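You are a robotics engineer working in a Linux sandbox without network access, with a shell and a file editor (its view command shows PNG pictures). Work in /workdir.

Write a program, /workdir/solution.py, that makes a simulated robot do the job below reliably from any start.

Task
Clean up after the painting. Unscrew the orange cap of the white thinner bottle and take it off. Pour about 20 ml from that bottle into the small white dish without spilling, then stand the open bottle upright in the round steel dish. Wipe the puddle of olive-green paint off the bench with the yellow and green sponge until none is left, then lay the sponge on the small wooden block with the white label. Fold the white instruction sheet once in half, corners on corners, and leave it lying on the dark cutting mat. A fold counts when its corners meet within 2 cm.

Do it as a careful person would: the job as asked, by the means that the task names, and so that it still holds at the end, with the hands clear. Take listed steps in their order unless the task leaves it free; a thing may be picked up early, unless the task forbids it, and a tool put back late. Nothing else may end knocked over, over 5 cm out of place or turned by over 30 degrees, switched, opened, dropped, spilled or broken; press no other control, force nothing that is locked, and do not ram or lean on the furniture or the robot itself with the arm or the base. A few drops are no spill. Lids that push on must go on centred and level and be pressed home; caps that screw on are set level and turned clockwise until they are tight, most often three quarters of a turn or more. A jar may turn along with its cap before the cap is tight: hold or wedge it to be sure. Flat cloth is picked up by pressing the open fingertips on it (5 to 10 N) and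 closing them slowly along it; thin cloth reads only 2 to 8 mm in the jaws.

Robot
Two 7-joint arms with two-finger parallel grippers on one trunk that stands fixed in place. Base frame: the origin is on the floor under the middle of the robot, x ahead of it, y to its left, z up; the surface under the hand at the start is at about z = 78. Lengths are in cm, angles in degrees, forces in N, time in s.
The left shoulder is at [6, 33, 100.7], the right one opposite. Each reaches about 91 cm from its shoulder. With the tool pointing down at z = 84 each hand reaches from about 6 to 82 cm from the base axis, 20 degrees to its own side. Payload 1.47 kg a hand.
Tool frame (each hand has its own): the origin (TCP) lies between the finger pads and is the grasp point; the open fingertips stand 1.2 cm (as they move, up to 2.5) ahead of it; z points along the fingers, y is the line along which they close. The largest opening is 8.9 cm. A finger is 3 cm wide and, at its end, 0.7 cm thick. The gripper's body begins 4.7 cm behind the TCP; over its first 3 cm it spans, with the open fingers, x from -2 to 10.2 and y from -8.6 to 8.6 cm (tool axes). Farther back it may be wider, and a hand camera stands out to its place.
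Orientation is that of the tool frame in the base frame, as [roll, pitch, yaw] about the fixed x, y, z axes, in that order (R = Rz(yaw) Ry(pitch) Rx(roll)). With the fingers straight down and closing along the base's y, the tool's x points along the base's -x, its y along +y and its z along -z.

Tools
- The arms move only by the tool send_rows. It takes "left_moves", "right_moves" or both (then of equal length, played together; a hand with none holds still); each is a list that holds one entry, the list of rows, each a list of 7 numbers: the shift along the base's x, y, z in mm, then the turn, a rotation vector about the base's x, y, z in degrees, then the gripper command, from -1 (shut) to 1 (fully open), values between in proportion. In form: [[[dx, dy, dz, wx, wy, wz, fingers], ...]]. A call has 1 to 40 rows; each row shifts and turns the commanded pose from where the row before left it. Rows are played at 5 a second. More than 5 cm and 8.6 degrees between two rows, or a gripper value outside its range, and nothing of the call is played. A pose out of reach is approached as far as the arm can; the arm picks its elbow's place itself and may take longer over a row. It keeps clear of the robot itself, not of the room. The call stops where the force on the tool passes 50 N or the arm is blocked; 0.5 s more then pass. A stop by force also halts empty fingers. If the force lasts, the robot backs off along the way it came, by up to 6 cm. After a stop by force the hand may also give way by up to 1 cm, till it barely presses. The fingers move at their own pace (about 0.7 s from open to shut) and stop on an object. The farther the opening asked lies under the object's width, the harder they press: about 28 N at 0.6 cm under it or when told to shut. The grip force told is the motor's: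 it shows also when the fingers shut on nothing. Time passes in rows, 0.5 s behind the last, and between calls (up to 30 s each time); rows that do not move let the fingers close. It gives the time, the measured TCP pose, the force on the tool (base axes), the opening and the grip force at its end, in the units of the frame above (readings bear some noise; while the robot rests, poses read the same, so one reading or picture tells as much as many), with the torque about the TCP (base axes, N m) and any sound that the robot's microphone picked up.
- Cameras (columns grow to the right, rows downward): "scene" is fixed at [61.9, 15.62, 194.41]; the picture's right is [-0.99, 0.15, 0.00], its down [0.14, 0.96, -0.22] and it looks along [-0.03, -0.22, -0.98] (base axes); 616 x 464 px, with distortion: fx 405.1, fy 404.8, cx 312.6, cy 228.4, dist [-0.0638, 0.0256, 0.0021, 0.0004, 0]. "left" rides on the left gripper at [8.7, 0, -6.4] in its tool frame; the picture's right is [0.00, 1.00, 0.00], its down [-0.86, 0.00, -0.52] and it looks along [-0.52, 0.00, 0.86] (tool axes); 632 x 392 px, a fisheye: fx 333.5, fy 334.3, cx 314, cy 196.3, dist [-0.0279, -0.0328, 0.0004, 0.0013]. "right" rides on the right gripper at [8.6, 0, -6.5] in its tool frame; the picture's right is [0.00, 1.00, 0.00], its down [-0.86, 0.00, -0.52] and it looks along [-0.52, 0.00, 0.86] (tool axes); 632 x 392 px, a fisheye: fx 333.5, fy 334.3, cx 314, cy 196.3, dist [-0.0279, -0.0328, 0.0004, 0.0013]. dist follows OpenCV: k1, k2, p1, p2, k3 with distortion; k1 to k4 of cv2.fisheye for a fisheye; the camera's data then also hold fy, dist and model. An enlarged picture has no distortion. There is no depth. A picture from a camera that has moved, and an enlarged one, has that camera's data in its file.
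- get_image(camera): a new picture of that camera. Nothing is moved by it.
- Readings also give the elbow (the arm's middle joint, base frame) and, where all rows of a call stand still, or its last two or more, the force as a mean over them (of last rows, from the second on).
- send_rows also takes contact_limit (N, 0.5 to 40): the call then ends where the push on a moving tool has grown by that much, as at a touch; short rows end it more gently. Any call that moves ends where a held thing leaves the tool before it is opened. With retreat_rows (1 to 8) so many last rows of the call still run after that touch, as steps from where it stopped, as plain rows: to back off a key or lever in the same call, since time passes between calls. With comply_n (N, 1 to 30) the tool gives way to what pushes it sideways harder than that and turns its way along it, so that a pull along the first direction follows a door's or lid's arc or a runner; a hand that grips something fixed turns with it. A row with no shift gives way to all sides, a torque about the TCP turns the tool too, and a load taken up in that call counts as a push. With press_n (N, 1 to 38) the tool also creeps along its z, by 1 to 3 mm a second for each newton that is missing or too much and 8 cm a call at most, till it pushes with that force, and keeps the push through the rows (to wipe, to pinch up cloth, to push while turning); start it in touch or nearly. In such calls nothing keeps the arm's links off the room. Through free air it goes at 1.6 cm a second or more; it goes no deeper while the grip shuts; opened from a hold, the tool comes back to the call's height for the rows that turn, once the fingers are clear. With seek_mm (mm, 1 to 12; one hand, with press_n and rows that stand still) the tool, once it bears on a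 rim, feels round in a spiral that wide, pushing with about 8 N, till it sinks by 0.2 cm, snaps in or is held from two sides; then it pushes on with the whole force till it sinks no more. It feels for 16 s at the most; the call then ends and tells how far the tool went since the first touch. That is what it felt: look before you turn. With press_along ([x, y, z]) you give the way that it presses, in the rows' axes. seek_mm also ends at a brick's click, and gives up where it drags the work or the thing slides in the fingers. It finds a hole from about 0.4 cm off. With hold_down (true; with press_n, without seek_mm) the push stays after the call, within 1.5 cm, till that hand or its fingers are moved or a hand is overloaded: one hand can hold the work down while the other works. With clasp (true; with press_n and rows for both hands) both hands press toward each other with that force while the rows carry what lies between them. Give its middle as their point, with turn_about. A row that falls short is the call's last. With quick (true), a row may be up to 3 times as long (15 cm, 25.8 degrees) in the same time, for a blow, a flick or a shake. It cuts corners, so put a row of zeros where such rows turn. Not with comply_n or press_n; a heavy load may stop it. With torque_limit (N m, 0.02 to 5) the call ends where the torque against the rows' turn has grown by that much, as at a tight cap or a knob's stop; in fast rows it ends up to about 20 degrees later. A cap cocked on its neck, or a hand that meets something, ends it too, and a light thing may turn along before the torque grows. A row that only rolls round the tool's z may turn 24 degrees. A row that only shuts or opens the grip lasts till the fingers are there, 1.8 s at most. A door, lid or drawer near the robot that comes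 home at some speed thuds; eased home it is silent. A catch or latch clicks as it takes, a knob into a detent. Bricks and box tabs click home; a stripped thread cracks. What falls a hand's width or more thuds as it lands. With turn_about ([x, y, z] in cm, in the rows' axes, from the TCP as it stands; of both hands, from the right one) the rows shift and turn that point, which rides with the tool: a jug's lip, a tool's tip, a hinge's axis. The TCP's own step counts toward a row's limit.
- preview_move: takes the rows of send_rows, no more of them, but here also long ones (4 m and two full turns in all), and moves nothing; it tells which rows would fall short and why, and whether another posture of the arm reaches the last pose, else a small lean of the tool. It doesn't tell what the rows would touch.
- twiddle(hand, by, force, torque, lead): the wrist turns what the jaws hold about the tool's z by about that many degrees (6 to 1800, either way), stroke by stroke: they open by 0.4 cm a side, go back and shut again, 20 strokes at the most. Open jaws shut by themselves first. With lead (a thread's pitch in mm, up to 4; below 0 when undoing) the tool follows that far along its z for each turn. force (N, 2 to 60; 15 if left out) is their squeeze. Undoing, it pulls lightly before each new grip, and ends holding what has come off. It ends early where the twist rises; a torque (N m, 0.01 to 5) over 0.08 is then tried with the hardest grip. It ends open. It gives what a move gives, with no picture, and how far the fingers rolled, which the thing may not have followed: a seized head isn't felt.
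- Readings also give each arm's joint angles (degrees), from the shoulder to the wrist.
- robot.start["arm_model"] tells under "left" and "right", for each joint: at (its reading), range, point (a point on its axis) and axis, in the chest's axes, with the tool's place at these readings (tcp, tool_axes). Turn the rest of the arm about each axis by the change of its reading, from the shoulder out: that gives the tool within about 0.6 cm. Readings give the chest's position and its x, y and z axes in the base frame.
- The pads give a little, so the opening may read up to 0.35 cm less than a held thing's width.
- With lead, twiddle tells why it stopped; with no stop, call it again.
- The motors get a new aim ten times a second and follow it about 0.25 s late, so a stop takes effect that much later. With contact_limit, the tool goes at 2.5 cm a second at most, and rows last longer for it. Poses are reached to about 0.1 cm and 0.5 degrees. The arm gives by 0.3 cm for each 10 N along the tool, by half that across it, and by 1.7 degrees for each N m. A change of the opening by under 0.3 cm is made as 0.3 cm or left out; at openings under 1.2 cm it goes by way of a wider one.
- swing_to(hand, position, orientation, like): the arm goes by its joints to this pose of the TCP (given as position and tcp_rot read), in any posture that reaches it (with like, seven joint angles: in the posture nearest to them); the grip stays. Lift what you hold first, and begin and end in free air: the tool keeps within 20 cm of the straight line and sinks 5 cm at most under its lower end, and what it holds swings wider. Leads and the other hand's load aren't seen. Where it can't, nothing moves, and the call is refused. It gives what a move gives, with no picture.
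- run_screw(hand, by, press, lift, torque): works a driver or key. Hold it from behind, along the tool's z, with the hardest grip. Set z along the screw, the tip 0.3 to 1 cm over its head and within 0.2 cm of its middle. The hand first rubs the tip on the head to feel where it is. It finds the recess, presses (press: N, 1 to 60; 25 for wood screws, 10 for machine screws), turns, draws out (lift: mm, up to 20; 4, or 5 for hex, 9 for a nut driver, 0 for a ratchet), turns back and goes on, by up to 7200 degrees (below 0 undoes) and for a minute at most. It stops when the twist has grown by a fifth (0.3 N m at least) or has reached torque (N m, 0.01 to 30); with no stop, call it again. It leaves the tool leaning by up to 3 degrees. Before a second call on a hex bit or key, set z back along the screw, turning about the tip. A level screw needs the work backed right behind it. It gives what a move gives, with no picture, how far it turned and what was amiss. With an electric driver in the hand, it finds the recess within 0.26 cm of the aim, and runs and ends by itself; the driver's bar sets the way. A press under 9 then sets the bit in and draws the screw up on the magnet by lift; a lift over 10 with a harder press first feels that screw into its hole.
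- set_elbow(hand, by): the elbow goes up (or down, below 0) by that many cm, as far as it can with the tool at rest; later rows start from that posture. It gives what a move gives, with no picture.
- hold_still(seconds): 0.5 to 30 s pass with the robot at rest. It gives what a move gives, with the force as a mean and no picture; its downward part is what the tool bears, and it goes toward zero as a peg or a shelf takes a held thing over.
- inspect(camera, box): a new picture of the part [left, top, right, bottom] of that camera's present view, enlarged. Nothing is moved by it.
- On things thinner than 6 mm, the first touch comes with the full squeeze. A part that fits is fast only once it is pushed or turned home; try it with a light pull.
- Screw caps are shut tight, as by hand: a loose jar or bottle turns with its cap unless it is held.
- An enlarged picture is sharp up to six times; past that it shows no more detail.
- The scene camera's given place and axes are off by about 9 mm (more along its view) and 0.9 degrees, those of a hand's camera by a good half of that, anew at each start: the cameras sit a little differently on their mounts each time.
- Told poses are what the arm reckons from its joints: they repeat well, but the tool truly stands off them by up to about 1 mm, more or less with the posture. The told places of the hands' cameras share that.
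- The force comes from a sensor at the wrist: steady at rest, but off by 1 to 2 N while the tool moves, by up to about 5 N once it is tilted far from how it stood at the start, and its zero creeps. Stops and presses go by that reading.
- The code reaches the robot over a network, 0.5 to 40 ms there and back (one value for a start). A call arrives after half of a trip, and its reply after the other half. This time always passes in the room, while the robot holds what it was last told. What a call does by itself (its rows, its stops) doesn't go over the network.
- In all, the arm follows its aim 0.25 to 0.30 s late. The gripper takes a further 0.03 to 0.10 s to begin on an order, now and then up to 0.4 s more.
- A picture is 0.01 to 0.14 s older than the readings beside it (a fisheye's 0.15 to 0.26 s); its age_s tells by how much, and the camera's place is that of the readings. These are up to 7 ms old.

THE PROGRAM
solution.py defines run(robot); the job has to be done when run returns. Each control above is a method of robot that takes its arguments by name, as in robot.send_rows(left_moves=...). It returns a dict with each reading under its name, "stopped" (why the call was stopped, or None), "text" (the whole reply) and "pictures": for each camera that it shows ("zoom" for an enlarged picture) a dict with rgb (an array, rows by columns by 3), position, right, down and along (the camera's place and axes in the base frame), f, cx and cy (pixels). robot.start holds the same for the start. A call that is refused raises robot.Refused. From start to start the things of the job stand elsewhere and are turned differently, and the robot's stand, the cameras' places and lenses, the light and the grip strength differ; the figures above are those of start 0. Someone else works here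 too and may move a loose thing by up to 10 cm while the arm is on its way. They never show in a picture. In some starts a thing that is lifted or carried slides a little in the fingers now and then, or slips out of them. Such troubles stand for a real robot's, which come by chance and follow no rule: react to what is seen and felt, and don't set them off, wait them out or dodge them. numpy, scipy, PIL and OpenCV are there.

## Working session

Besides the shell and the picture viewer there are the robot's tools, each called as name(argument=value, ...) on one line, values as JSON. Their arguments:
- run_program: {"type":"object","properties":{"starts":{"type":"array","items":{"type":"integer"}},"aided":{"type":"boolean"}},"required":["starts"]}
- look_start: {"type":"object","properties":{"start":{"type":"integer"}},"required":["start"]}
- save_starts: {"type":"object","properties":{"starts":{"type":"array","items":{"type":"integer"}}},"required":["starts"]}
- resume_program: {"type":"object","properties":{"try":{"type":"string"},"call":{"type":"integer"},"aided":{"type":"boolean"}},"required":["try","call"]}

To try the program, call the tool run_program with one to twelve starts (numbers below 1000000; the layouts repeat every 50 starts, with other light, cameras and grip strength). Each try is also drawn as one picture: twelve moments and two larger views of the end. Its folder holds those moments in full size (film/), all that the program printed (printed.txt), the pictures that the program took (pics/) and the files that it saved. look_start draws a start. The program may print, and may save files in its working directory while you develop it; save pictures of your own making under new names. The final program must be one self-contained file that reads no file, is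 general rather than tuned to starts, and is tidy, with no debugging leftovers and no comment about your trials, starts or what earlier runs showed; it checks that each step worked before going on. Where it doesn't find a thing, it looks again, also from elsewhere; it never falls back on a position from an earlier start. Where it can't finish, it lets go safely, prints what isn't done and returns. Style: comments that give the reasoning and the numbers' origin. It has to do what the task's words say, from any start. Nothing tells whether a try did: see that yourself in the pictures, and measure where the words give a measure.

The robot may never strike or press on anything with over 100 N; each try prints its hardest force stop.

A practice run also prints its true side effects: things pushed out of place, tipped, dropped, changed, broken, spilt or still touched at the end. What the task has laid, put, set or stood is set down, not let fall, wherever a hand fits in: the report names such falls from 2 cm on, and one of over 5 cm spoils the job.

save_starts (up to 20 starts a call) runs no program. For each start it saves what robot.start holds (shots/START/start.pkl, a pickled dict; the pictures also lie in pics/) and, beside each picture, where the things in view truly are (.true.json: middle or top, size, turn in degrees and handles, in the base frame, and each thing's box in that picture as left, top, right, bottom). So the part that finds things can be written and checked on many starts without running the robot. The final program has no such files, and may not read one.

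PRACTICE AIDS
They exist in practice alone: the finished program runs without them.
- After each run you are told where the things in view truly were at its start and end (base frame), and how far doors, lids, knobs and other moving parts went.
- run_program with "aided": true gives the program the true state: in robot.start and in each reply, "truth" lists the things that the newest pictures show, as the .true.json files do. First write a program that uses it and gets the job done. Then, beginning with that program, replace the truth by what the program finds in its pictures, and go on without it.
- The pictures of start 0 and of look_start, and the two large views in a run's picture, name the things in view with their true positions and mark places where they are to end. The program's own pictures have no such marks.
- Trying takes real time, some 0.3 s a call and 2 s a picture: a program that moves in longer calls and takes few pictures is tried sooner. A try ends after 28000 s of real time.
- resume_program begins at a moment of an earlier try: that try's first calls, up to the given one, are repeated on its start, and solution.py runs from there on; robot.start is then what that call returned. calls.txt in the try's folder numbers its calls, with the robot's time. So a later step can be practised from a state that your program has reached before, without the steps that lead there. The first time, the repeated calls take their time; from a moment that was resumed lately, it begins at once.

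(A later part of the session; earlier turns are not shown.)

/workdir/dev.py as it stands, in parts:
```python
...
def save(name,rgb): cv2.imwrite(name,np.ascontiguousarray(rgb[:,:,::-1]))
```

run_program(starts=[40,41,42,43,44,45,46,47,48,49])

```text
start 40: the program ran to its end; ended at 629 s after 308 calls; force stops 0; side effects: none; picture: runs/066_start40/film.png
truly, at the start (base frame, cm): thinner bottle middle [47.4, -32.7, 83.8], turned -115.0 degrees; white mixing dish middle [31.2, -5.7, 79.1], turned 112.0 degrees; dish top [35.7, 38.4, 79.4], turned -14.0 degrees; sponge middle [38.1, 19.0, 79.6]; wooden display base middle [34.0, -24.1, 78.9], turned -27.0 degrees; instruction sheet middle [65.7, 2.5, 78.3], its own corners [[50.2, 11.8, 78.0], [51.7, -8.9, 78.0], [81.1, -6.8, 78.3], [79.6, 13.9, 78.4]], 100% lying open; cutting mat top [75.3, 3.8, 78.3], turned -90.0 degrees; thinner cap middle [47.4, -32.7, 89.2], turned -115.0 degrees; timer dial middle [57.5, -33.5, 82.8], turned to 0.0 degrees (shut 0.0, open 355.0); kitchen timer middle [57.5, -33.5, 79.7], turned -90.0 degrees; black computer mouse middle [63.0, -21.9, 80.1], turned -87.0 degrees; right mouse button middle [65.6, -23.5, 81.0], turned to -0.0 degrees (shut 0.0, open 2.0); left mouse button middle [65.3, -20.0, 81.0], turned to -0.0 degrees (shut 0.0, open 2.0); curved black tubing middle [65.0, 18.8, 78.4]; steel parts dish middle [35.7, 38.4, 80.1], turned -14.0 degrees; narrow sprue middle [69.8, 25.7, 78.7], turned -90.0 degrees
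truly, at the end (base frame, cm): thinner bottle middle [35.7, 38.2, 85.2], turned 164.0 degrees; white mixing dish middle [31.2, -5.7, 79.1], turned 112.0 degrees; dish top [35.7, 38.4, 79.4], turned -14.0 degrees; sponge middle [33.8, -24.1, 81.3]; wooden display base middle [34.0, -24.1, 78.9], turned -27.0 degrees; instruction sheet middle [71.9, 0.6, 78.6], its own corners [[78.2, 11.5, 78.6], [79.9, -9.2, 78.4], [79.9, -9.3, 78.3], [78.3, 11.5, 78.4]], 52% lying open; cutting mat top [75.3, 3.8, 78.3], turned -90.0 degrees; steel parts dish middle [35.7, 38.4, 80.1], turned -14.0 degrees; thinner cap middle [47.3, 45.5, 78.7], turned 170.0 degrees; timer dial middle [57.5, -33.5, 82.8], turned to 0.0 degrees (shut 0.0, open 355.0); wooden stirrer middle [55.7, 60.5, 78.1], turned -88.0 degrees; tweezer leg middle [53.7, -65.9, 78.4], turned to -0.0 degrees (shut 0.0, open 6.0); steel tweezers middle [54.3, -66.7, 78.4], turned -90.0 degrees; pencil middle [60.0, -57.5, 78.4], turned -2.0 degrees; yellow paint brush middle [59.2, 59.0, 78.2], turned -96.0 degrees; kitchen timer middle [57.5, -33.5, 79.7], turned -90.0 degrees
truly, parts that move: timer dial turns from 0 (shut) to 355 (open) degrees: 0 at the start, 0 to 0 on the way, 0 at the end; right mouse button turns from 0 (shut) to 2 (open) degrees: -0 at the start, -0 to -0 on the way, -0 at the end; left mouse button turns from 0 (shut) to 2 (open) degrees: -0 at the start, -0 to -0 on the way, -0 at the end; nipper handle turns from 0 (shut) to 18 (open) degrees: -0 at the start, -0 to -0 on the way, -0 at the end; lamp head turns from -25 (shut) to 45 (open) degrees: 0 at the start, 0 to 0 on the way, 0 at the end; scroll wheel turns from 0 (shut) to 360 (open) degrees: 0 at the start, 0 to 0 on the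 way, 0 at the end; tweezer leg turns from 0 (shut) to 6 (open) degrees: -0 at the start, -0 to -0 on the way, -0 at the end
By its level, the white dish holds 17.8 ml.
The job is done.

start 41: the program ran to its end; ended at 631 s after 327 calls; force stops 0; side effects: none; picture: runs/066_start41/film.png
truly, at the start (base frame, cm): thinner bottle middle [48.9, -32.2, 83.8], turned 11.0 degrees; white mixing dish middle [45.3, -3.6, 79.1], turned 87.0 degrees; dish top [47.5, 26.0, 79.4], turned -90.0 degrees; sponge middle [34.5, 32.0, 79.6]; wooden display base middle [29.7, -45.1, 78.9], turned -91.0 degrees; instruction sheet middle [65.7, 2.5, 78.3], its own corners [[50.2, 11.8, 78.0], [51.7, -8.9, 78.0], [81.1, -6.8, 78.3], [79.6, 13.9, 78.4]], 100% lying open; cutting mat top [75.3, 3.8, 78.3], turned -90.0 degrees; thinner cap middle [48.9, -32.2, 89.2], turned 11.0 degrees; timer dial middle [57.5, -33.5, 82.8], turned to 0.0 degrees (shut 0.0, open 355.0); kitchen timer middle [57.5, -33.5, 79.7], turned -90.0 degrees; black computer mouse middle [63.0, -21.9, 80.1], turned -87.0 degrees; right mouse button middle [65.6, -23.5, 81.0], turned to -0.0 degrees (shut 0.0, open 2.0); left mouse button middle [65.3, -20.0, 81.0], turned to -0.0 degrees (shut 0.0, open 2.0); steel parts dish middle [47.5, 26.0, 80.1], turned -90.0 degrees
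truly, at the end (base frame, cm): thinner bottle middle [47.1, 26.1, 85.2], turned -90.0 degrees; white mixing dish middle [45.0, -5.4, 79.1], turned 100.0 degrees; dish top [47.5, 26.0, 79.4], turned -90.0 degrees; sponge middle [29.7, -45.2, 81.3]; wooden display base middle [29.7, -45.1, 78.9], turned -91.0 degrees; instruction sheet middle [72.0, 0.5, 78.6], its own corners [[77.9, 11.6, 78.3], [80.1, -9.1, 78.4], [80.2, -9.1, 78.3], [78.1, 11.6, 78.3]], 52% lying open; cutting mat top [75.3, 3.8, 78.3], turned -90.0 degrees; thinner cap middle [40.9, 46.2, 78.7], turned -64.0 degrees; timer dial middle [57.5, -33.5, 82.8], turned to 0.0 degrees (shut 0.0, open 355.0); wooden stirrer middle [55.7, 60.5, 78.1], turned -88.0 degrees; tweezer leg middle [53.7, -65.9, 78.4], turned to -0.0 degrees (shut 0.0, open 6.0); steel tweezers middle [54.3, -66.7, 78.4], turned -90.0 degrees; steel parts dish middle [47.5, 26.0, 80.1], turned -90.0 degrees; pencil middle [60.0, -57.5, 78.4], turned -2.0 degrees; yellow paint brush middle [59.2, 59.0, 78.2], turned -96.0 degrees; kitchen timer middle [57.5, -33.5, 79.7], turned -90.0 degrees
truly, parts that move: timer dial turns from 0 (shut) to 355 (open) degrees: 0 at the start, 0 to 0 on the way, 0 at the end; right mouse button turns from 0 (shut) to 2 (open) degrees: -0 at the start, -0 to -0 on the way, -0 at the end; left mouse button turns from 0 (shut) to 2 (open) degrees: -0 at the start, -0 to -0 on the way, -0 at the end; lamp head turns from -25 (shut) to 45 (open) degrees: 0 at the start, 0 to 0 on the way, 0 at the end; scroll wheel turns from 0 (shut) to 360 (open) degrees: 0 at the start, 0 to 0 on the way, 0 at the end; tweezer leg turns from 0 (shut) to 6 (open) degrees: -0 at the start, -0 to -0 on the way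, -0 at the end; nipper handle turns from 0 (shut) to 18 (open) degrees: -0 at the start, -0 to -0 on the way, -0 at the end
By its level, the white dish holds 20.0 ml.
The job is done.

start 42: the program ran to its end; ended at 631 s after 314 calls; force stops 0; side effects: none; picture: runs/066_start42/film.png
truly, at the start (base frame, cm): thinner bottle middle [33.5, -30.4, 83.8], turned -163.0 degrees; white mixing dish middle [38.7, -4.2, 79.1], turned -102.0 degrees; dish top [38.8, 43.1, 79.4], turned 171.0 degrees; sponge middle [53.7, 38.8, 79.6]; wooden display base middle [37.0, -17.0, 78.9], turned 0.0 degrees; instruction sheet middle [70.7, 7.5, 78.3], its own corners [[55.2, 16.8, 78.0], [56.7, -3.9, 78.0], [86.1, -1.8, 78.3], [84.7, 18.9, 78.4]], 100% lying open; cutting mat top [80.3, 8.8, 78.3], turned -90.0 degrees; thinner cap middle [33.5, -30.4, 89.2], turned -163.0 degrees; steel parts dish middle [38.8, 43.1, 80.1], turned 171.0 degrees; timer dial middle [62.5, -28.5, 82.8], turned to 0.0 degrees (shut 0.0, open 355.0); kitchen timer middle [62.5, -28.5, 79.7], turned -90.0 degrees; black computer mouse middle [68.0, -16.9, 80.1], turned -87.0 degrees; left mouse button middle [70.3, -15.0, 81.0], turned to -0.0 degrees (shut 0.0, open 2.0); right mouse button middle [70.6, -18.5, 81.0], turned to -0.0 degrees (shut 0.0, open 2.0); narrow sprue middle [74.8, 30.7, 78.7], turned -90.0 degrees
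truly, at the end (base frame, cm): thinner bottle middle [38.6, 43.2, 85.2], turned 125.0 degrees; white mixing dish middle [38.7, -4.2, 79.1], turned -102.0 degrees; dish top [38.8, 43.1, 79.4], turned 171.0 degrees; sponge middle [37.2, -17.1, 81.3]; wooden display base middle [37.0, -17.0, 78.9], turned 0.0 degrees; instruction sheet middle [74.5, 5.3, 78.7], its own corners [[80.7, 16.2, 78.8], [82.4, -4.5, 78.4], [82.5, -4.5, 78.3], [80.8, 16.3, 78.4]], 52% lying open; cutting mat top [80.3, 8.8, 78.3], turned -90.0 degrees; steel parts dish middle [38.8, 43.1, 80.1], turned 171.0 degrees; thinner cap middle [50.6, 52.7, 78.7], turned 138.0 degrees; tweezer leg middle [58.7, -60.9, 78.4], turned to -0.0 degrees (shut 0.0, open 6.0); steel tweezers middle [59.3, -61.7, 78.4], turned -90.0 degrees; pencil middle [65.0, -52.5, 78.4], turned -2.0 degrees; wooden stirrer middle [60.7, 65.5, 78.1], turned -88.0 degrees; timer dial middle [62.5, -28.5, 82.8], turned to 0.0 degrees (shut 0.0, open 355.0); yellow paint brush middle [64.2, 64.0, 78.2], turned -96.0 degrees
truly, parts that move: timer dial turns from 0 (shut) to 355 (open) degrees: 0 at the start, 0 to 0 on the way, 0 at the end; left mouse button turns from 0 (shut) to 2 (open) degrees: -0 at the start, -0 to -0 on the way, -0 at the end; right mouse button turns from 0 (shut) to 2 (open) degrees: -0 at the start, -0 to -0 on the way, -0 at the end; scroll wheel turns from 0 (shut) to 360 (open) degrees: 0 at the start, 0 to 0 on the way, 0 at the end; tweezer leg turns from 0 (shut) to 6 (open) degrees: -0 at the start, -0 to -0 on the way, -0 at the end; nipper handle turns from 0 (shut) to 18 (open) degrees: -0 at the start, -0 to -0 on the way, -0 at the end; lamp head turns from -25 (shut) to 45 (open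) degrees: 0 at the start, 0 to 0 on the way, 0 at the end
By its level, the white dish holds 18.6 ml.
The job is done.

start 43: the program ran to its end; ended at 606 s after 314 calls; force stops 0; side effects: none; picture: runs/066_start43/film.png
truly, at the start (base frame, cm): thinner bottle middle [41.7, -42.0, 83.8], turned -118.0 degrees; white mixing dish middle [28.7, -7.4, 79.1], turned -134.0 degrees; dish top [35.1, 36.4, 79.4], turned -172.0 degrees; sponge middle [48.4, 24.4, 79.6]; wooden display base middle [41.1, -29.1, 78.9], turned -141.0 degrees; instruction sheet middle [65.7, 2.5, 78.3], its own corners [[50.2, 11.8, 78.0], [51.7, -8.9, 78.0], [81.1, -6.8, 78.3], [79.6, 13.9, 78.4]], 100% lying open; cutting mat top [75.3, 3.8, 78.3], turned -90.0 degrees; thinner cap middle [41.7, -42.0, 89.2], turned -118.0 degrees; timer dial middle [57.5, -33.5, 82.8], turned to 0.0 degrees (shut 0.0, open 355.0); kitchen timer middle [57.5, -33.5, 79.7], turned -90.0 degrees; black computer mouse middle [63.0, -21.9, 80.1], turned -87.0 degrees; right mouse button middle [65.6, -23.5, 81.0], turned to -0.0 degrees (shut 0.0, open 2.0); left mouse button middle [65.3, -20.0, 81.0], turned to -0.0 degrees (shut 0.0, open 2.0); steel parts dish middle [35.1, 36.4, 80.1], turned -172.0 degrees
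truly, at the end (base frame, cm): thinner bottle middle [34.8, 36.5, 85.2], turned -178.0 degrees; white mixing dish middle [28.7, -7.4, 79.1], turned -134.0 degrees; dish top [35.1, 36.4, 79.4], turned -172.0 degrees; sponge middle [41.1, -29.1, 81.3]; wooden display base middle [41.1, -29.1, 78.9], turned -141.0 degrees; instruction sheet middle [71.8, 0.5, 78.7], its own corners [[78.0, 11.5, 78.6], [79.8, -9.2, 78.4], [79.8, -9.3, 78.3], [78.2, 11.4, 78.4]], 52% lying open; cutting mat top [75.3, 3.8, 78.3], turned -90.0 degrees; thinner cap middle [46.4, 47.6, 78.7], turned -170.0 degrees; steel parts dish middle [35.1, 36.4, 80.1], turned -172.0 degrees; timer dial middle [57.5, -33.5, 82.8], turned to 0.0 degrees (shut 0.0, open 355.0); wooden stirrer middle [55.7, 60.5, 78.1], turned -88.0 degrees; tweezer leg middle [53.7, -65.9, 78.4], turned to -0.0 degrees (shut 0.0, open 6.0); steel tweezers middle [54.3, -66.7, 78.4], turned -90.0 degrees; pencil middle [60.0, -57.5, 78.4], turned -2.0 degrees; yellow paint brush middle [59.2, 59.0, 78.2], turned -96.0 degrees; kitchen timer middle [57.5, -33.5, 79.7], turned -90.0 degrees
truly, parts that move: timer dial turns from 0 (shut) to 355 (open) degrees: 0 at the start, 0 to 0 on the way, 0 at the end; right mouse button turns from 0 (shut) to 2 (open) degrees: -0 at the start, -0 to -0 on the way, -0 at the end; left mouse button turns from 0 (shut) to 2 (open) degrees: -0 at the start, -0 to -0 on the way, -0 at the end; lamp head turns from -25 (shut) to 45 (open) degrees: 0 at the start, 0 to 0 on the way, 0 at the end; scroll wheel turns from 0 (shut) to 360 (open) degrees: 0 at the start, 0 to 0 on the way, 0 at the end; tweezer leg turns from 0 (shut) to 6 (open) degrees: -0 at the start, -0 to -0 on the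 way, -0 at the end; nipper handle turns from 0 (shut) to 18 (open) degrees: -0 at the start, -0 to -0 on the way, -0 at the end
By its level, the white dish holds 18.6 ml.
The job is done.

start 44: the program ran to its end; ended at 554 s after 299 calls; force stops 0; side effects: none; picture: runs/066_start44/film.png
truly, at the start (base frame, cm): thinner bottle middle [24.3, -10.7, 83.8], turned 2.0 degrees; white mixing dish middle [40.2, -9.8, 79.1], turned 139.0 degrees; dish top [27.5, 37.2, 79.4], turned -158.0 degrees; sponge middle [41.0, 39.2, 79.6]; wooden display base middle [29.8, -27.0, 78.9], turned 59.0 degrees; instruction sheet middle [60.7, 2.5, 78.3], its own corners [[45.2, 11.8, 78.0], [46.7, -8.9, 78.0], [76.1, -6.8, 78.3], [74.6, 13.9, 78.4]], 100% lying open; cutting mat top [70.3, 3.8, 78.3], turned -90.0 degrees; thinner cap middle [24.3, -10.7, 89.2], turned 2.0 degrees; steel parts dish middle [27.5, 37.2, 80.1], turned -158.0 degrees; narrow sprue middle [64.8, 25.7, 78.7], turned -90.0 degrees; timer dial middle [52.5, -33.5, 82.8], turned to 0.0 degrees (shut 0.0, open 355.0); left mouse button middle [60.3, -20.0, 81.0], turned to -0.0 degrees (shut 0.0, open 2.0); black computer mouse middle [58.0, -21.9, 80.1], turned -87.0 degrees; lamp head middle [69.0, 46.8, 117.3], turned to 0.0 degrees (shut -25.0, open 45.0); right mouse button middle [60.6, -23.5, 81.0], turned to -0.0 degrees (shut 0.0, open 2.0); kitchen timer middle [52.5, -33.5, 79.7], turned -90.0 degrees
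truly, at the end (base frame, cm): thinner bottle middle [27.6, 37.3, 85.2], turned -105.0 degrees; white mixing dish middle [40.2, -9.8, 79.1], turned 139.0 degrees; sponge middle [29.8, -27.0, 81.3]; wooden display base middle [29.8, -27.0, 78.9], turned 59.0 degrees; instruction sheet middle [66.8, 0.5, 78.6], its own corners [[73.3, 11.2, 78.4], [74.4, -9.5, 78.4], [74.5, -9.6, 78.3], [73.4, 11.2, 78.3]], 51% lying open; cutting mat top [70.3, 3.8, 78.3], turned -90.0 degrees; thinner cap middle [41.5, 53.8, 78.7], turned -88.0 degrees; steel parts dish middle [27.5, 37.2, 80.1], turned -158.0 degrees; timer dial middle [52.5, -33.5, 82.8], turned to 0.0 degrees (shut 0.0, open 355.0); wooden stirrer middle [50.7, 60.5, 78.1], turned -88.0 degrees; lamp head middle [69.0, 46.8, 117.3], turned to 0.0 degrees (shut -25.0, open 45.0); tweezer leg middle [48.7, -65.9, 78.4], turned to -0.0 degrees (shut 0.0, open 6.0); pencil middle [55.0, -57.5, 78.4], turned -2.0 degrees; steel tweezers middle [49.3, -66.7, 78.4], turned -90.0 degrees; yellow paint brush middle [54.2, 59.0, 78.2], turned -96.0 degrees; kitchen timer middle [52.5, -33.5, 79.7], turned -90.0 degrees
truly, parts that move: timer dial turns from 0 (shut) to 355 (open) degrees: 0 at the start, 0 to 0 on the way, 0 at the end; left mouse button turns from 0 (shut) to 2 (open) degrees: -0 at the start, -0 to -0 on the way, -0 at the end; lamp head turns from -25 (shut) to 45 (open) degrees: 0 at the start, 0 to 0 on the way, 0 at the end; right mouse button turns from 0 (shut) to 2 (open) degrees: -0 at the start, -0 to -0 on the way, -0 at the end; scroll wheel turns from 0 (shut) to 360 (open) degrees: 0 at the start, 0 to 0 on the way, 0 at the end; tweezer leg turns from 0 (shut) to 6 (open) degrees: -0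 at the start, -0 to -0 on the way, -0 at the end; nipper handle turns from 0 (shut) to 18 (open) degrees: -0 at the start, -0 to -0 on the way, -0 at the end
By its level, the white dish holds 21.6 ml.
The job is done.

start 45: the program ran to its end; ended at 632 s after 319 calls; force stops 0; side effects: none; picture: runs/066_start45/film.png
truly, at the start (base frame, cm): thinner bottle middle [36.9, -33.4, 83.8], turned -166.0 degrees; white mixing dish middle [40.0, -5.7, 79.1], turned 170.0 degrees; dish top [40.7, 21.6, 79.4], turned 165.0 degrees; sponge middle [43.3, 39.4, 79.6]; wooden display base middle [24.1, -10.9, 78.9], turned 179.0 degrees; instruction sheet middle [60.7, 2.5, 78.3], its own corners [[45.2, 11.8, 78.0], [46.7, -8.9, 78.0], [76.1, -6.8, 78.3], [74.6, 13.9, 78.4]], 100% lying open; cutting mat top [70.3, 3.8, 78.3], turned -90.0 degrees; thinner cap middle [36.9, -33.4, 89.2], turned -166.0 degrees; steel parts dish middle [40.7, 21.6, 80.1], turned 165.0 degrees; curved black tubing middle [60.0, 18.8, 78.4]; timer dial middle [52.5, -33.5, 82.8], turned to 0.0 degrees (shut 0.0, open 355.0); left mouse button middle [60.3, -20.0, 81.0], turned to -0.0 degrees (shut 0.0, open 2.0); right mouse button middle [60.6, -23.5, 81.0], turned to -0.0 degrees (shut 0.0, open 2.0); black computer mouse middle [58.0, -21.9, 80.1], turned -87.0 degrees; kitchen timer middle [52.5, -33.5, 79.7], turned -90.0 degrees; scroll wheel middle [61.2, -21.7, 80.2], turned to 0.0 degrees (shut 0.0, open 360.0)
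truly, at the end (base frame, cm): thinner bottle middle [40.6, 21.5, 85.2], turned 86.0 degrees; white mixing dish middle [40.0, -5.7, 79.1], turned 170.0 degrees; dish top [40.7, 21.6, 79.4], turned 165.0 degrees; sponge middle [24.2, -11.1, 81.3]; wooden display base middle [24.1, -10.9, 78.9], turned 179.0 degrees; instruction sheet middle [68.0, 0.7, 78.5], its own corners [[74.4, 11.6, 78.4], [75.9, -9.1, 78.4], [76.0, -9.2, 78.3], [74.5, 11.6, 78.3]], 52% lying open; cutting mat top [70.3, 3.8, 78.3], turned -90.0 degrees; thinner cap middle [34.2, 50.3, 78.7], turned 133.0 degrees; timer dial middle [52.5, -33.5, 82.8], turned to 0.0 degrees (shut 0.0, open 355.0); wooden stirrer middle [50.7, 60.5, 78.1], turned -88.0 degrees; lamp head middle [69.0, 46.8, 117.3], turned to 0.0 degrees (shut -25.0, open 45.0); tweezer leg middle [48.7, -65.9, 78.4], turned to -0.0 degrees (shut 0.0, open 6.0); pencil middle [55.0, -57.5, 78.4], turned -2.0 degrees; steel tweezers middle [49.3, -66.7, 78.4], turned -90.0 degrees; yellow paint brush middle [54.2, 59.0, 78.2], turned -96.0 degrees; kitchen timer middle [52.5, -33.5, 79.7], turned -90.0 degrees
truly, parts that move: timer dial turns from 0 (shut) to 355 (open) degrees: 0 at the start, 0 to 0 on the way, 0 at the end; left mouse button turns from 0 (shut) to 2 (open) degrees: -0 at the start, -0 to -0 on the way, -0 at the end; right mouse button turns from 0 (shut) to 2 (open) degrees: -0 at the start, -0 to -0 on the way, -0 at the end; scroll wheel turns from 0 (shut) to 360 (open) degrees: 0 at the start, 0 to 0 on the way, 0 at the end; lamp head turns from -25 (shut) to 45 (open) degrees: 0 at the start, 0 to 0 on the way, 0 at the end; tweezer leg turns from 0 (shut) to 6 (open) degrees: -0 at the start, -0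 to -0 on the way, -0 at the end; nipper handle turns from 0 (shut) to 18 (open) degrees: -0 at the start, -0 to -0 on the way, -0 at the end
By its level, the white dish holds 19.4 ml.
The job is done.

start 46: the program ran to its end; ended at 624 s after 324 calls; force stops 0; side effects: none; picture: runs/066_start46/film.png
truly, at the start (base frame, cm): thinner bottle middle [34.1, -35.8, 83.8], turned -122.0 degrees; white mixing dish middle [41.1, -26.8, 79.1], turned 11.0 degrees; dish top [41.8, 37.7, 79.4], turned 175.0 degrees; sponge middle [28.6, 36.3, 79.6]; wooden display base middle [28.9, -23.1, 78.9], turned 173.0 degrees; instruction sheet middle [65.7, 2.5, 78.3], its own corners [[50.2, 11.8, 78.0], [51.7, -8.9, 78.0], [81.1, -6.8, 78.3], [79.6, 13.9, 78.4]], 100% lying open; cutting mat top [75.3, 3.8, 78.3], turned -90.0 degrees; thinner cap middle [34.1, -35.8, 89.2], turned -122.0 degrees; timer dial middle [57.5, -33.5, 82.8], turned to 0.0 degrees (shut 0.0, open 355.0); kitchen timer middle [57.5, -33.5, 79.7], turned -90.0 degrees; black computer mouse middle [63.0, -21.9, 80.1], turned -87.0 degrees; left mouse button middle [65.3, -20.0, 81.0], turned to -0.0 degrees (shut 0.0, open 2.0); right mouse button middle [65.6, -23.5, 81.0], turned to -0.0 degrees (shut 0.0, open 2.0); steel parts dish middle [41.8, 37.7, 80.1], turned 175.0 degrees
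truly, at the end (base frame, cm): thinner bottle middle [41.7, 37.7, 85.2], turned 156.0 degrees; white mixing dish middle [41.1, -26.8, 79.1], turned 11.0 degrees; dish top [41.8, 37.7, 79.4], turned 175.0 degrees; sponge middle [29.0, -23.0, 81.3]; wooden display base middle [28.9, -23.1, 78.9], turned 173.0 degrees; instruction sheet middle [72.1, 0.8, 78.6], its own corners [[78.1, 11.9, 78.6], [80.3, -8.8, 78.4], [80.3, -8.8, 78.3], [78.2, 11.9, 78.4]], 51% lying open; cutting mat top [75.3, 3.8, 78.3], turned -90.0 degrees; thinner cap middle [40.2, 53.0, 78.7], turned -179.0 degrees; steel parts dish middle [41.8, 37.7, 80.1], turned 175.0 degrees; timer dial middle [57.5, -33.5, 82.8], turned to 0.0 degrees (shut 0.0, open 355.0); wooden stirrer middle [55.7, 60.5, 78.1], turned -88.0 degrees; tweezer leg middle [53.7, -65.9, 78.4], turned to -0.0 degrees (shut 0.0, open 6.0); steel tweezers middle [54.3, -66.7, 78.4], turned -90.0 degrees; pencil middle [60.0, -57.5, 78.4], turned -2.0 degrees; kitchen timer middle [57.5, -33.5, 79.7], turned -90.0 degrees; yellow paint brush middle [59.2, 59.0, 78.2], turned -96.0 degrees
truly, parts that move: timer dial turns from 0 (shut) to 355 (open) degrees: 0 at the start, 0 to 0 on the way, 0 at the end; left mouse button turns from 0 (shut) to 2 (open) degrees: -0 at the start, -0 to -0 on the way, -0 at the end; right mouse button turns from 0 (shut) to 2 (open) degrees: -0 at the start, -0 to -0 on the way, -0 at the end; lamp head turns from -25 (shut) to 45 (open) degrees: 0 at the start, 0 to 0 on the way, 0 at the end; scroll wheel turns from 0 (shut) to 360 (open) degrees: 0 at the start, 0 to 0 on the way, 0 at the end; tweezer leg turns from 0 (shut) to 6 (open) degrees: -0 at the start, -0 to -0 on the way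, -0 at the end; nipper handle turns from 0 (shut) to 18 (open) degrees: -0 at the start, -0 to -0 on the way, -0 at the end
By its level, the white dish holds 19.2 ml.
The job is done.

start 47: the program ran to its end; ended at 635 s after 319 calls; force stops 0; side effects: none; picture: runs/066_start47/film.png
truly, at the start (base frame, cm): thinner bottle middle [45.3, -31.7, 83.8], turned -128.0 degrees; white mixing dish middle [37.2, -17.5, 79.1], turned 88.0 degrees; dish top [42.8, 19.2, 79.4], turned 166.0 degrees; sponge middle [41.8, 39.1, 79.6]; wooden display base middle [37.9, -44.6, 78.9], turned 60.0 degrees; instruction sheet middle [65.7, 2.5, 78.3], its own corners [[50.2, 11.8, 78.0], [51.7, -8.9, 78.0], [81.1, -6.8, 78.3], [79.6, 13.9, 78.4]], 100% lying open; cutting mat top [75.3, 3.8, 78.3], turned -90.0 degrees; thinner cap middle [45.3, -31.7, 89.2], turned -128.0 degrees; steel parts dish middle [42.8, 19.2, 80.1], turned 166.0 degrees; timer dial middle [57.5, -33.5, 82.8], turned to 0.0 degrees (shut 0.0, open 355.0); kitchen timer middle [57.5, -33.5, 79.7], turned -90.0 degrees; narrow sprue middle [69.8, 25.7, 78.7], turned -90.0 degrees; black computer mouse middle [63.0, -21.9, 80.1], turned -87.0 degrees; black rubber tyre middle [78.7, 17.2, 79.0]; right mouse button middle [65.6, -23.5, 81.0], turned to -0.0 degrees (shut 0.0, open 2.0); left mouse button middle [65.3, -20.0, 81.0], turned to -0.0 degrees (shut 0.0, open 2.0)
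truly, at the end (base frame, cm): thinner bottle middle [42.6, 19.3, 85.2], turned 121.0 degrees; white mixing dish middle [37.2, -17.5, 79.1], turned 88.0 degrees; dish top [42.8, 19.2, 79.4], turned 166.0 degrees; sponge middle [37.7, -44.5, 81.3]; wooden display base middle [37.9, -44.6, 78.9], turned 60.0 degrees; instruction sheet middle [71.9, 0.3, 78.6], its own corners [[78.2, 11.1, 78.4], [79.8, -9.6, 78.6], [79.9, -9.6, 78.3], [78.4, 11.2, 78.3]], 51% lying open; cutting mat top [75.3, 3.8, 78.3], turned -90.0 degrees; thinner cap middle [49.1, 53.4, 78.7], turned 172.0 degrees; timer dial middle [57.5, -33.5, 82.8], turned to 0.0 degrees (shut 0.0, open 355.0); wooden stirrer middle [55.7, 60.5, 78.1], turned -88.0 degrees; tweezer leg middle [53.7, -65.9, 78.4], turned to -0.0 degrees (shut 0.0, open 6.0); steel tweezers middle [54.3, -66.7, 78.4], turned -90.0 degrees; pencil middle [60.0, -57.5, 78.4], turned -2.0 degrees; yellow paint brush middle [59.2, 59.0, 78.2], turned -96.0 degrees; kitchen timer middle [57.5, -33.5, 79.7], turned -90.0 degrees; lamp head middle [74.0, 46.8, 117.3], turned to 0.0 degrees (shut -25.0, open 45.0)
truly, parts that move: timer dial turns from 0 (shut) to 355 (open) degrees: 0 at the start, 0 to 0 on the way, 0 at the end; right mouse button turns from 0 (shut) to 2 (open) degrees: -0 at the start, -0 to -0 on the way, -0 at the end; left mouse button turns from 0 (shut) to 2 (open) degrees: -0 at the start, -0 to -0 on the way, -0 at the end; lamp head turns from -25 (shut) to 45 (open) degrees: 0 at the start, 0 to 0 on the way, 0 at the end; scroll wheel turns from 0 (shut) to 360 (open) degrees: 0 at the start, 0 to 0 on the way, 0 at the end; tweezer leg turns from 0 (shut) to 6 (open) degrees: -0 at the start, -0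 to -0 on the way, -0 at the end; nipper handle turns from 0 (shut) to 18 (open) degrees: -0 at the start, -0 to -0 on the way, -0 at the end
By its level, the white dish holds 20.5 ml.
The job is done.

start 48: the program ran to its end; ended at 587 s after 301 calls; force stops 0; side effects: none; picture: runs/066_start48/film.png
truly, at the start (base frame, cm): thinner bottle middle [37.8, -2.3, 83.8], turned -109.0 degrees; white mixing dish middle [25.9, -15.7, 79.1], turned 23.0 degrees; dish top [31.0, 41.3, 79.4], turned -163.0 degrees; sponge middle [25.8, 22.9, 79.6]; wooden display base middle [39.5, -32.3, 78.9], turned -176.0 degrees; instruction sheet middle [60.7, 7.5, 78.3], its own corners [[45.2, 16.8, 78.0], [46.7, -3.9, 78.0], [76.1, -1.8, 78.3], [74.7, 18.9, 78.4]], 100% lying open; cutting mat top [70.3, 8.8, 78.3], turned -90.0 degrees; thinner cap middle [37.8, -2.3, 89.2], turned -109.0 degrees; timer dial middle [52.5, -28.5, 82.8], turned to 0.0 degrees (shut 0.0, open 355.0); kitchen timer middle [52.5, -28.5, 79.7], turned -90.0 degrees; black computer mouse middle [58.0, -16.9, 80.1], turned -87.0 degrees; left mouse button middle [60.3, -15.0, 81.0], turned to -0.0 degrees (shut 0.0, open 2.0); right mouse button middle [60.6, -18.5, 81.0], turned to -0.0 degrees (shut 0.0, open 2.0); steel parts dish middle [31.0, 41.3, 80.1], turned -163.0 degrees
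truly, at the end (base frame, cm): thinner bottle middle [31.0, 41.4, 85.2], turned 149.0 degrees; white mixing dish middle [25.9, -15.7, 79.1], turned 23.0 degrees; dish top [31.0, 41.3, 79.4], turned -163.0 degrees; sponge middle [39.7, -32.2, 81.3]; wooden display base middle [39.5, -32.3, 78.9], turned -176.0 degrees; instruction sheet middle [66.8, 5.3, 78.5], its own corners [[72.8, 16.5, 78.4], [75.1, -4.2, 78.4], [75.1, -4.3, 78.3], [72.9, 16.4, 78.3]], 52% lying open; cutting mat top [70.3, 8.8, 78.3], turned -90.0 degrees; steel parts dish middle [31.0, 41.3, 80.1], turned -163.0 degrees; thinner cap middle [43.7, 45.4, 78.7], turned 147.0 degrees; tweezer leg middle [48.7, -60.9, 78.4], turned to -0.0 degrees (shut 0.0, open 6.0); steel tweezers middle [49.3, -61.7, 78.4], turned -90.0 degrees; pencil middle [55.0, -52.5, 78.4], turned -2.0 degrees; lamp head middle [69.0, 51.8, 117.3], turned to 0.0 degrees (shut -25.0, open 45.0); wooden stirrer middle [50.7, 65.5, 78.1], turned -88.0 degrees; timer dial middle [52.5, -28.5, 82.8], turned to 0.0 degrees (shut 0.0, open 355.0); yellow paint brush middle [54.2, 64.0, 78.2], turned -96.0 degrees
truly, parts that move: timer dial turns from 0 (shut) to 355 (open) degrees: 0 at the start, 0 to 0 on the way, 0 at the end; left mouse button turns from 0 (shut) to 2 (open) degrees: -0 at the start, -0 to -0 on the way, -0 at the end; right mouse button turns from 0 (shut) to 2 (open) degrees: -0 at the start, -0 to -0 on the way, -0 at the end; lamp head turns from -25 (shut) to 45 (open) degrees: 0 at the start, 0 to 0 on the way, 0 at the end; scroll wheel turns from 0 (shut) to 360 (open) degrees: 0 at the start, 0 to 0 on the way, 0 at the end; tweezer leg turns from 0 (shut) to 6 (open) degrees: -0 at the start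, -0 to -0 on the way, -0 at the end; nipper handle turns from 0 (shut) to 18 (open) degrees: -0 at the start, -0 to -0 on the way, -0 at the end
By its level, the white dish holds 18.9 ml.
The job is done.

start 49: the program ran to its end; ended at 616 s after 313 calls; force stops 0; side effects: none; picture: runs/066_start49/film.png
truly, at the start (base frame, cm): thinner bottle middle [43.8, -32.7, 83.8], turned 160.0 degrees; white mixing dish middle [34.4, -10.8, 79.1], turned -134.0 degrees; dish top [47.5, 25.6, 79.4], turned 180.0 degrees; sponge middle [34.3, 41.1, 79.6]; wooden display base middle [28.7, -45.7, 78.9], turned -171.0 degrees; instruction sheet middle [65.7, -2.5, 78.3], its own corners [[50.2, 6.8, 78.0], [51.7, -13.9, 78.0], [81.1, -11.8, 78.3], [79.6, 8.9, 78.4]], 100% lying open; cutting mat top [75.3, -1.2, 78.3], turned -90.0 degrees; thinner cap middle [43.8, -32.7, 89.2], turned 160.0 degrees; timer dial middle [57.5, -38.5, 82.8], turned to 0.0 degrees (shut 0.0, open 355.0); kitchen timer middle [57.5, -38.5, 79.7], turned -90.0 degrees; black computer mouse middle [63.0, -26.9, 80.1], turned -87.0 degrees; right mouse button middle [65.6, -28.5, 81.0], turned to -0.0 degrees (shut 0.0, open 2.0); left mouse button middle [65.3, -25.0, 81.0], turned to -0.0 degrees (shut 0.0, open 2.0); curved black tubing middle [65.0, 13.8, 78.4]; steel parts dish middle [47.5, 25.6, 80.1], turned 180.0 degrees; narrow sprue middle [69.8, 20.7, 78.7], turned -90.0 degrees
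truly, at the end (base frame, cm): thinner bottle middle [47.0, 25.6, 85.2], turned 61.0 degrees; white mixing dish middle [34.4, -10.8, 79.1], turned -134.0 degrees; dish top [47.5, 25.6, 79.4], turned 180.0 degrees; sponge middle [28.6, -45.7, 81.3]; wooden display base middle [28.7, -45.7, 78.9], turned -171.0 degrees; instruction sheet middle [72.0, -4.3, 78.7], its own corners [[78.1, 6.7, 78.6], [80.0, -14.0, 78.4], [80.1, -14.0, 78.3], [78.2, 6.7, 78.4]], 52% lying open; cutting mat top [75.3, -1.2, 78.3], turned -90.0 degrees; thinner cap middle [46.1, 48.5, 78.7], turned 86.0 degrees; timer dial middle [57.5, -38.5, 82.8], turned to 0.0 degrees (shut 0.0, open 355.0); wooden stirrer middle [55.7, 55.5, 78.1], turned -88.0 degrees; kitchen timer middle [57.5, -38.5, 79.7], turned -90.0 degrees; yellow paint brush middle [59.2, 54.0, 78.2], turned -96.0 degrees; steel parts dish middle [47.5, 25.6, 80.1], turned 180.0 degrees; pencil middle [60.0, -62.5, 78.4], turned -2.0 degrees; tweezer leg middle [53.7, -70.9, 78.4], turned to -0.0 degrees (shut 0.0, open 6.0); steel tweezers middle [54.3, -71.7, 78.4], turned -90.0 degrees
truly, parts that move: timer dial turns from 0 (shut) to 355 (open) degrees: 0 at the start, 0 to 0 on the way, 0 at the end; right mouse button turns from 0 (shut) to 2 (open) degrees: -0 at the start, -0 to -0 on the way, -0 at the end; left mouse button turns from 0 (shut) to 2 (open) degrees: -0 at the start, -0 to -0 on the way, -0 at the end; lamp head turns from -25 (shut) to 45 (open) degrees: 0 at the start, 0 to 0 on the way, 0 at the end; scroll wheel turns from 0 (shut) to 360 (open) degrees: 0 at the start, 0 to 0 on the way, 0 at the end; tweezer leg turns from 0 (shut) to 6 (open) degrees: -0 at the start, -0 to -0 on the way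, -0 at the end; nipper handle turns from 0 (shut) to 18 (open) degrees: -0 at the start, -0 to -0 on the way, -0 at the end
By its level, the white dish holds 19.2 ml.
The job is done.
```

View /workdir/runs/066_start41/film.png

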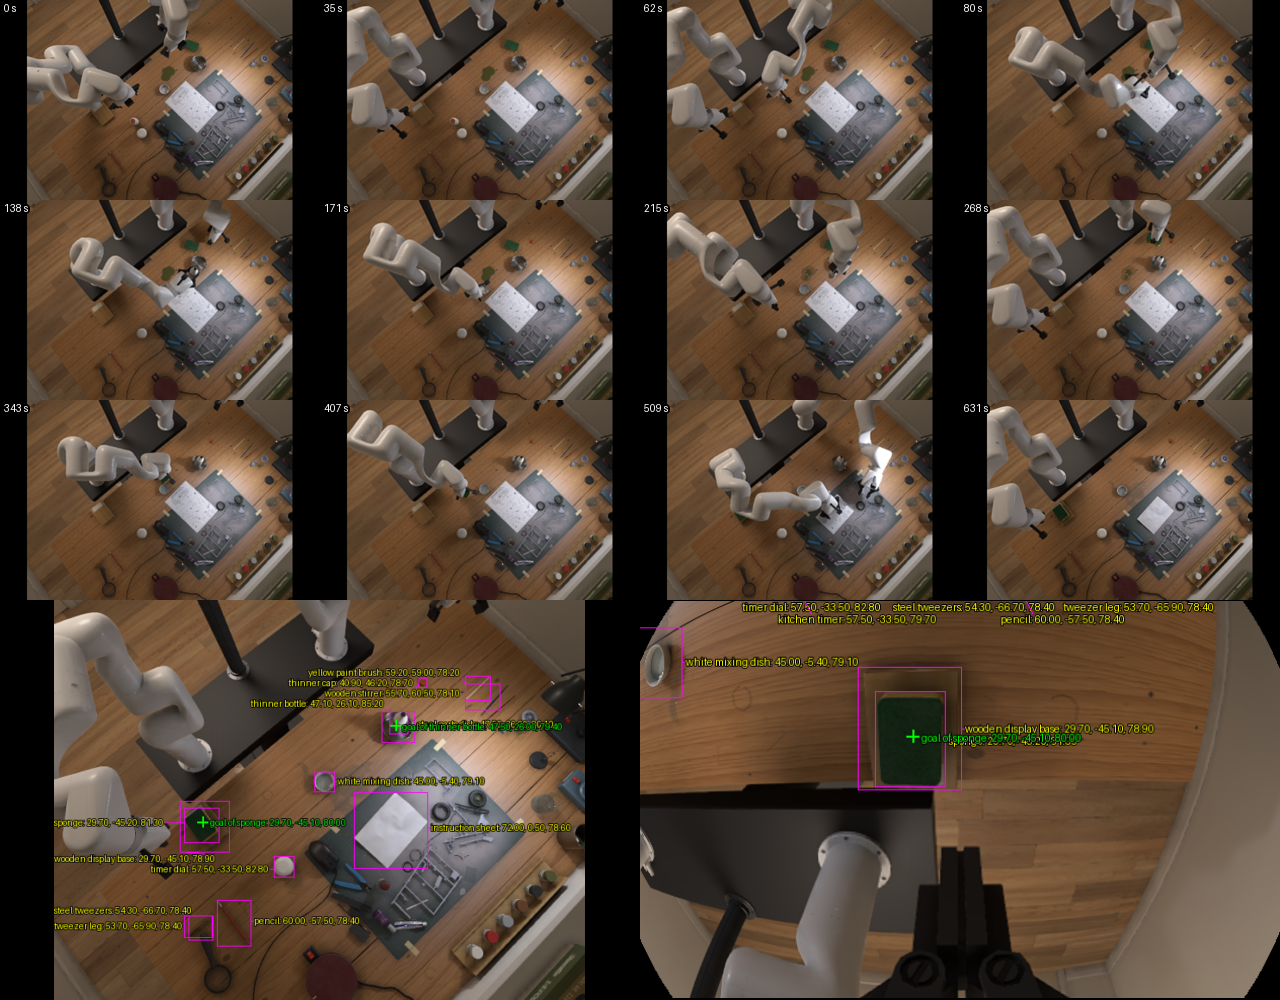

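```bash
cd /workdir; ls runs/066_start41 runs/066_start41/film; ls runs/066_start41/pics | grep png | tr '\n' ' '; sed -n 1,8p runs/066_start41/calls.txt | cut -c1-250; cat tmp/mont.py
```

```text
runs/066_start41:
calls.txt
film
film.png
pics
printed.txt
solution.py

runs/066_start41/film:
00_0s.png
01_35s.png
02_62s.png
03_80s.png
04_138s.png
05_171s.png
06_215s.png
07_268s.png
08_343s.png
09_407s.png
10_509s.png
11_631s.png
000_left.png 000_right.png 000_scene.png 002_left.png 004_right.png 007_left.png 009_left.png 014_right.png 017_right.png 024_right.png 042_left.png 072_zoom.png 076_right.png 080_zoom.png 082_zoom.png 084_zoom.png 086_zoom.png 088_zoom.png 091_zoom.png 093_zoom.png 095_zoom.png 097_zoom.png 099_zoom.png 101_zoom.png 104_zoom.png 106_zoom.png 108_zoom.png 110_zoom.png 112_zoom.png 115_zoom.png 117_zoom.png 119_zoom.png 121_zoom.png 123_zoom.png 128_zoom.png 139_left.png 146_zoom.png 151_left.png 154_left.png 156_left.png 159_right.png 161_right.png 163_right.png 169_left.png 185_right.png 194_zoom.png 217_zoom.png 229_zoom.png 239_zoom.png 244_right.png 250_right.png 257_left.png 265_right.png 271_left.png 279_right.png 285_left.png 289_right.png 291_right.png 293_right.png 295_right.png 297_right.png 299_right.png 301_right.png 346_left.png 365_left.png 1 2.0 s send_rows
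2 2.4 s get_image
3 3.6 s send_rows
4 4.0 s get_image
5 6.7 s send_rows
6 7.1 s get_image
7 10.3 s send_rows
8 10.7 s get_image
import sys
from PIL import Image
d=sys.argv[1]; names=sys.argv[2:]
ims=[Image.open(f'/workdir/runs/{d}/pics/{n}.png').convert('RGB') for n in names]
W=Image.new('RGB',(632*2,392*((len(ims)+1)//2)))
for i,im in enumerate(ims): im.thumbnail((632,392)); W.paste(im,(632*(i%2),392*(i//2)))
W.save('/workdir/tmp/m.png')
```

```bash
cd /workdir; python - <<'EOF'
from PIL import Image, ImageDraw
import glob
fs=sorted(glob.glob('runs/066_start41/film/*.png'))
print(Image.open(fs[0]).size)
W=Image.new('RGB',(4*330,3*330))
for i,f in enumerate(fs):
    im=Image.open(f).convert('RGB').crop((262,150,372,260)).resize((330,330),Image.LANCZOS)
    d=ImageDraw.Draw(im); d.text((4,4),f.split('/')[-1],fill='yellow'); d.line((165,155,165,175),fill='red'); d.line((155,165,175,165),fill='red')
    W.paste(im,(330*(i%4),330*(i//4)))
W.save('tmp/m.png')
EOF
python - <<'EOF'
from PIL import Image
d='/workdir/runs/066_start41/pics/'
names=['123_zoom','194_zoom','217_zoom','229_zoom','239_zoom','257_left','265_right','365_left']
W=Image.new('RGB',(4*400,2*400))
for i,n in enumerate(names):
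    im=Image.open(d+n+'.png').convert('RGB'); im.thumbnail((400,400)); W.paste(im,(400*(i%4),400*(i//4)))
W.save('/workdir/tmp/m2.png')
EOF
```

```text
(640, 400)
```

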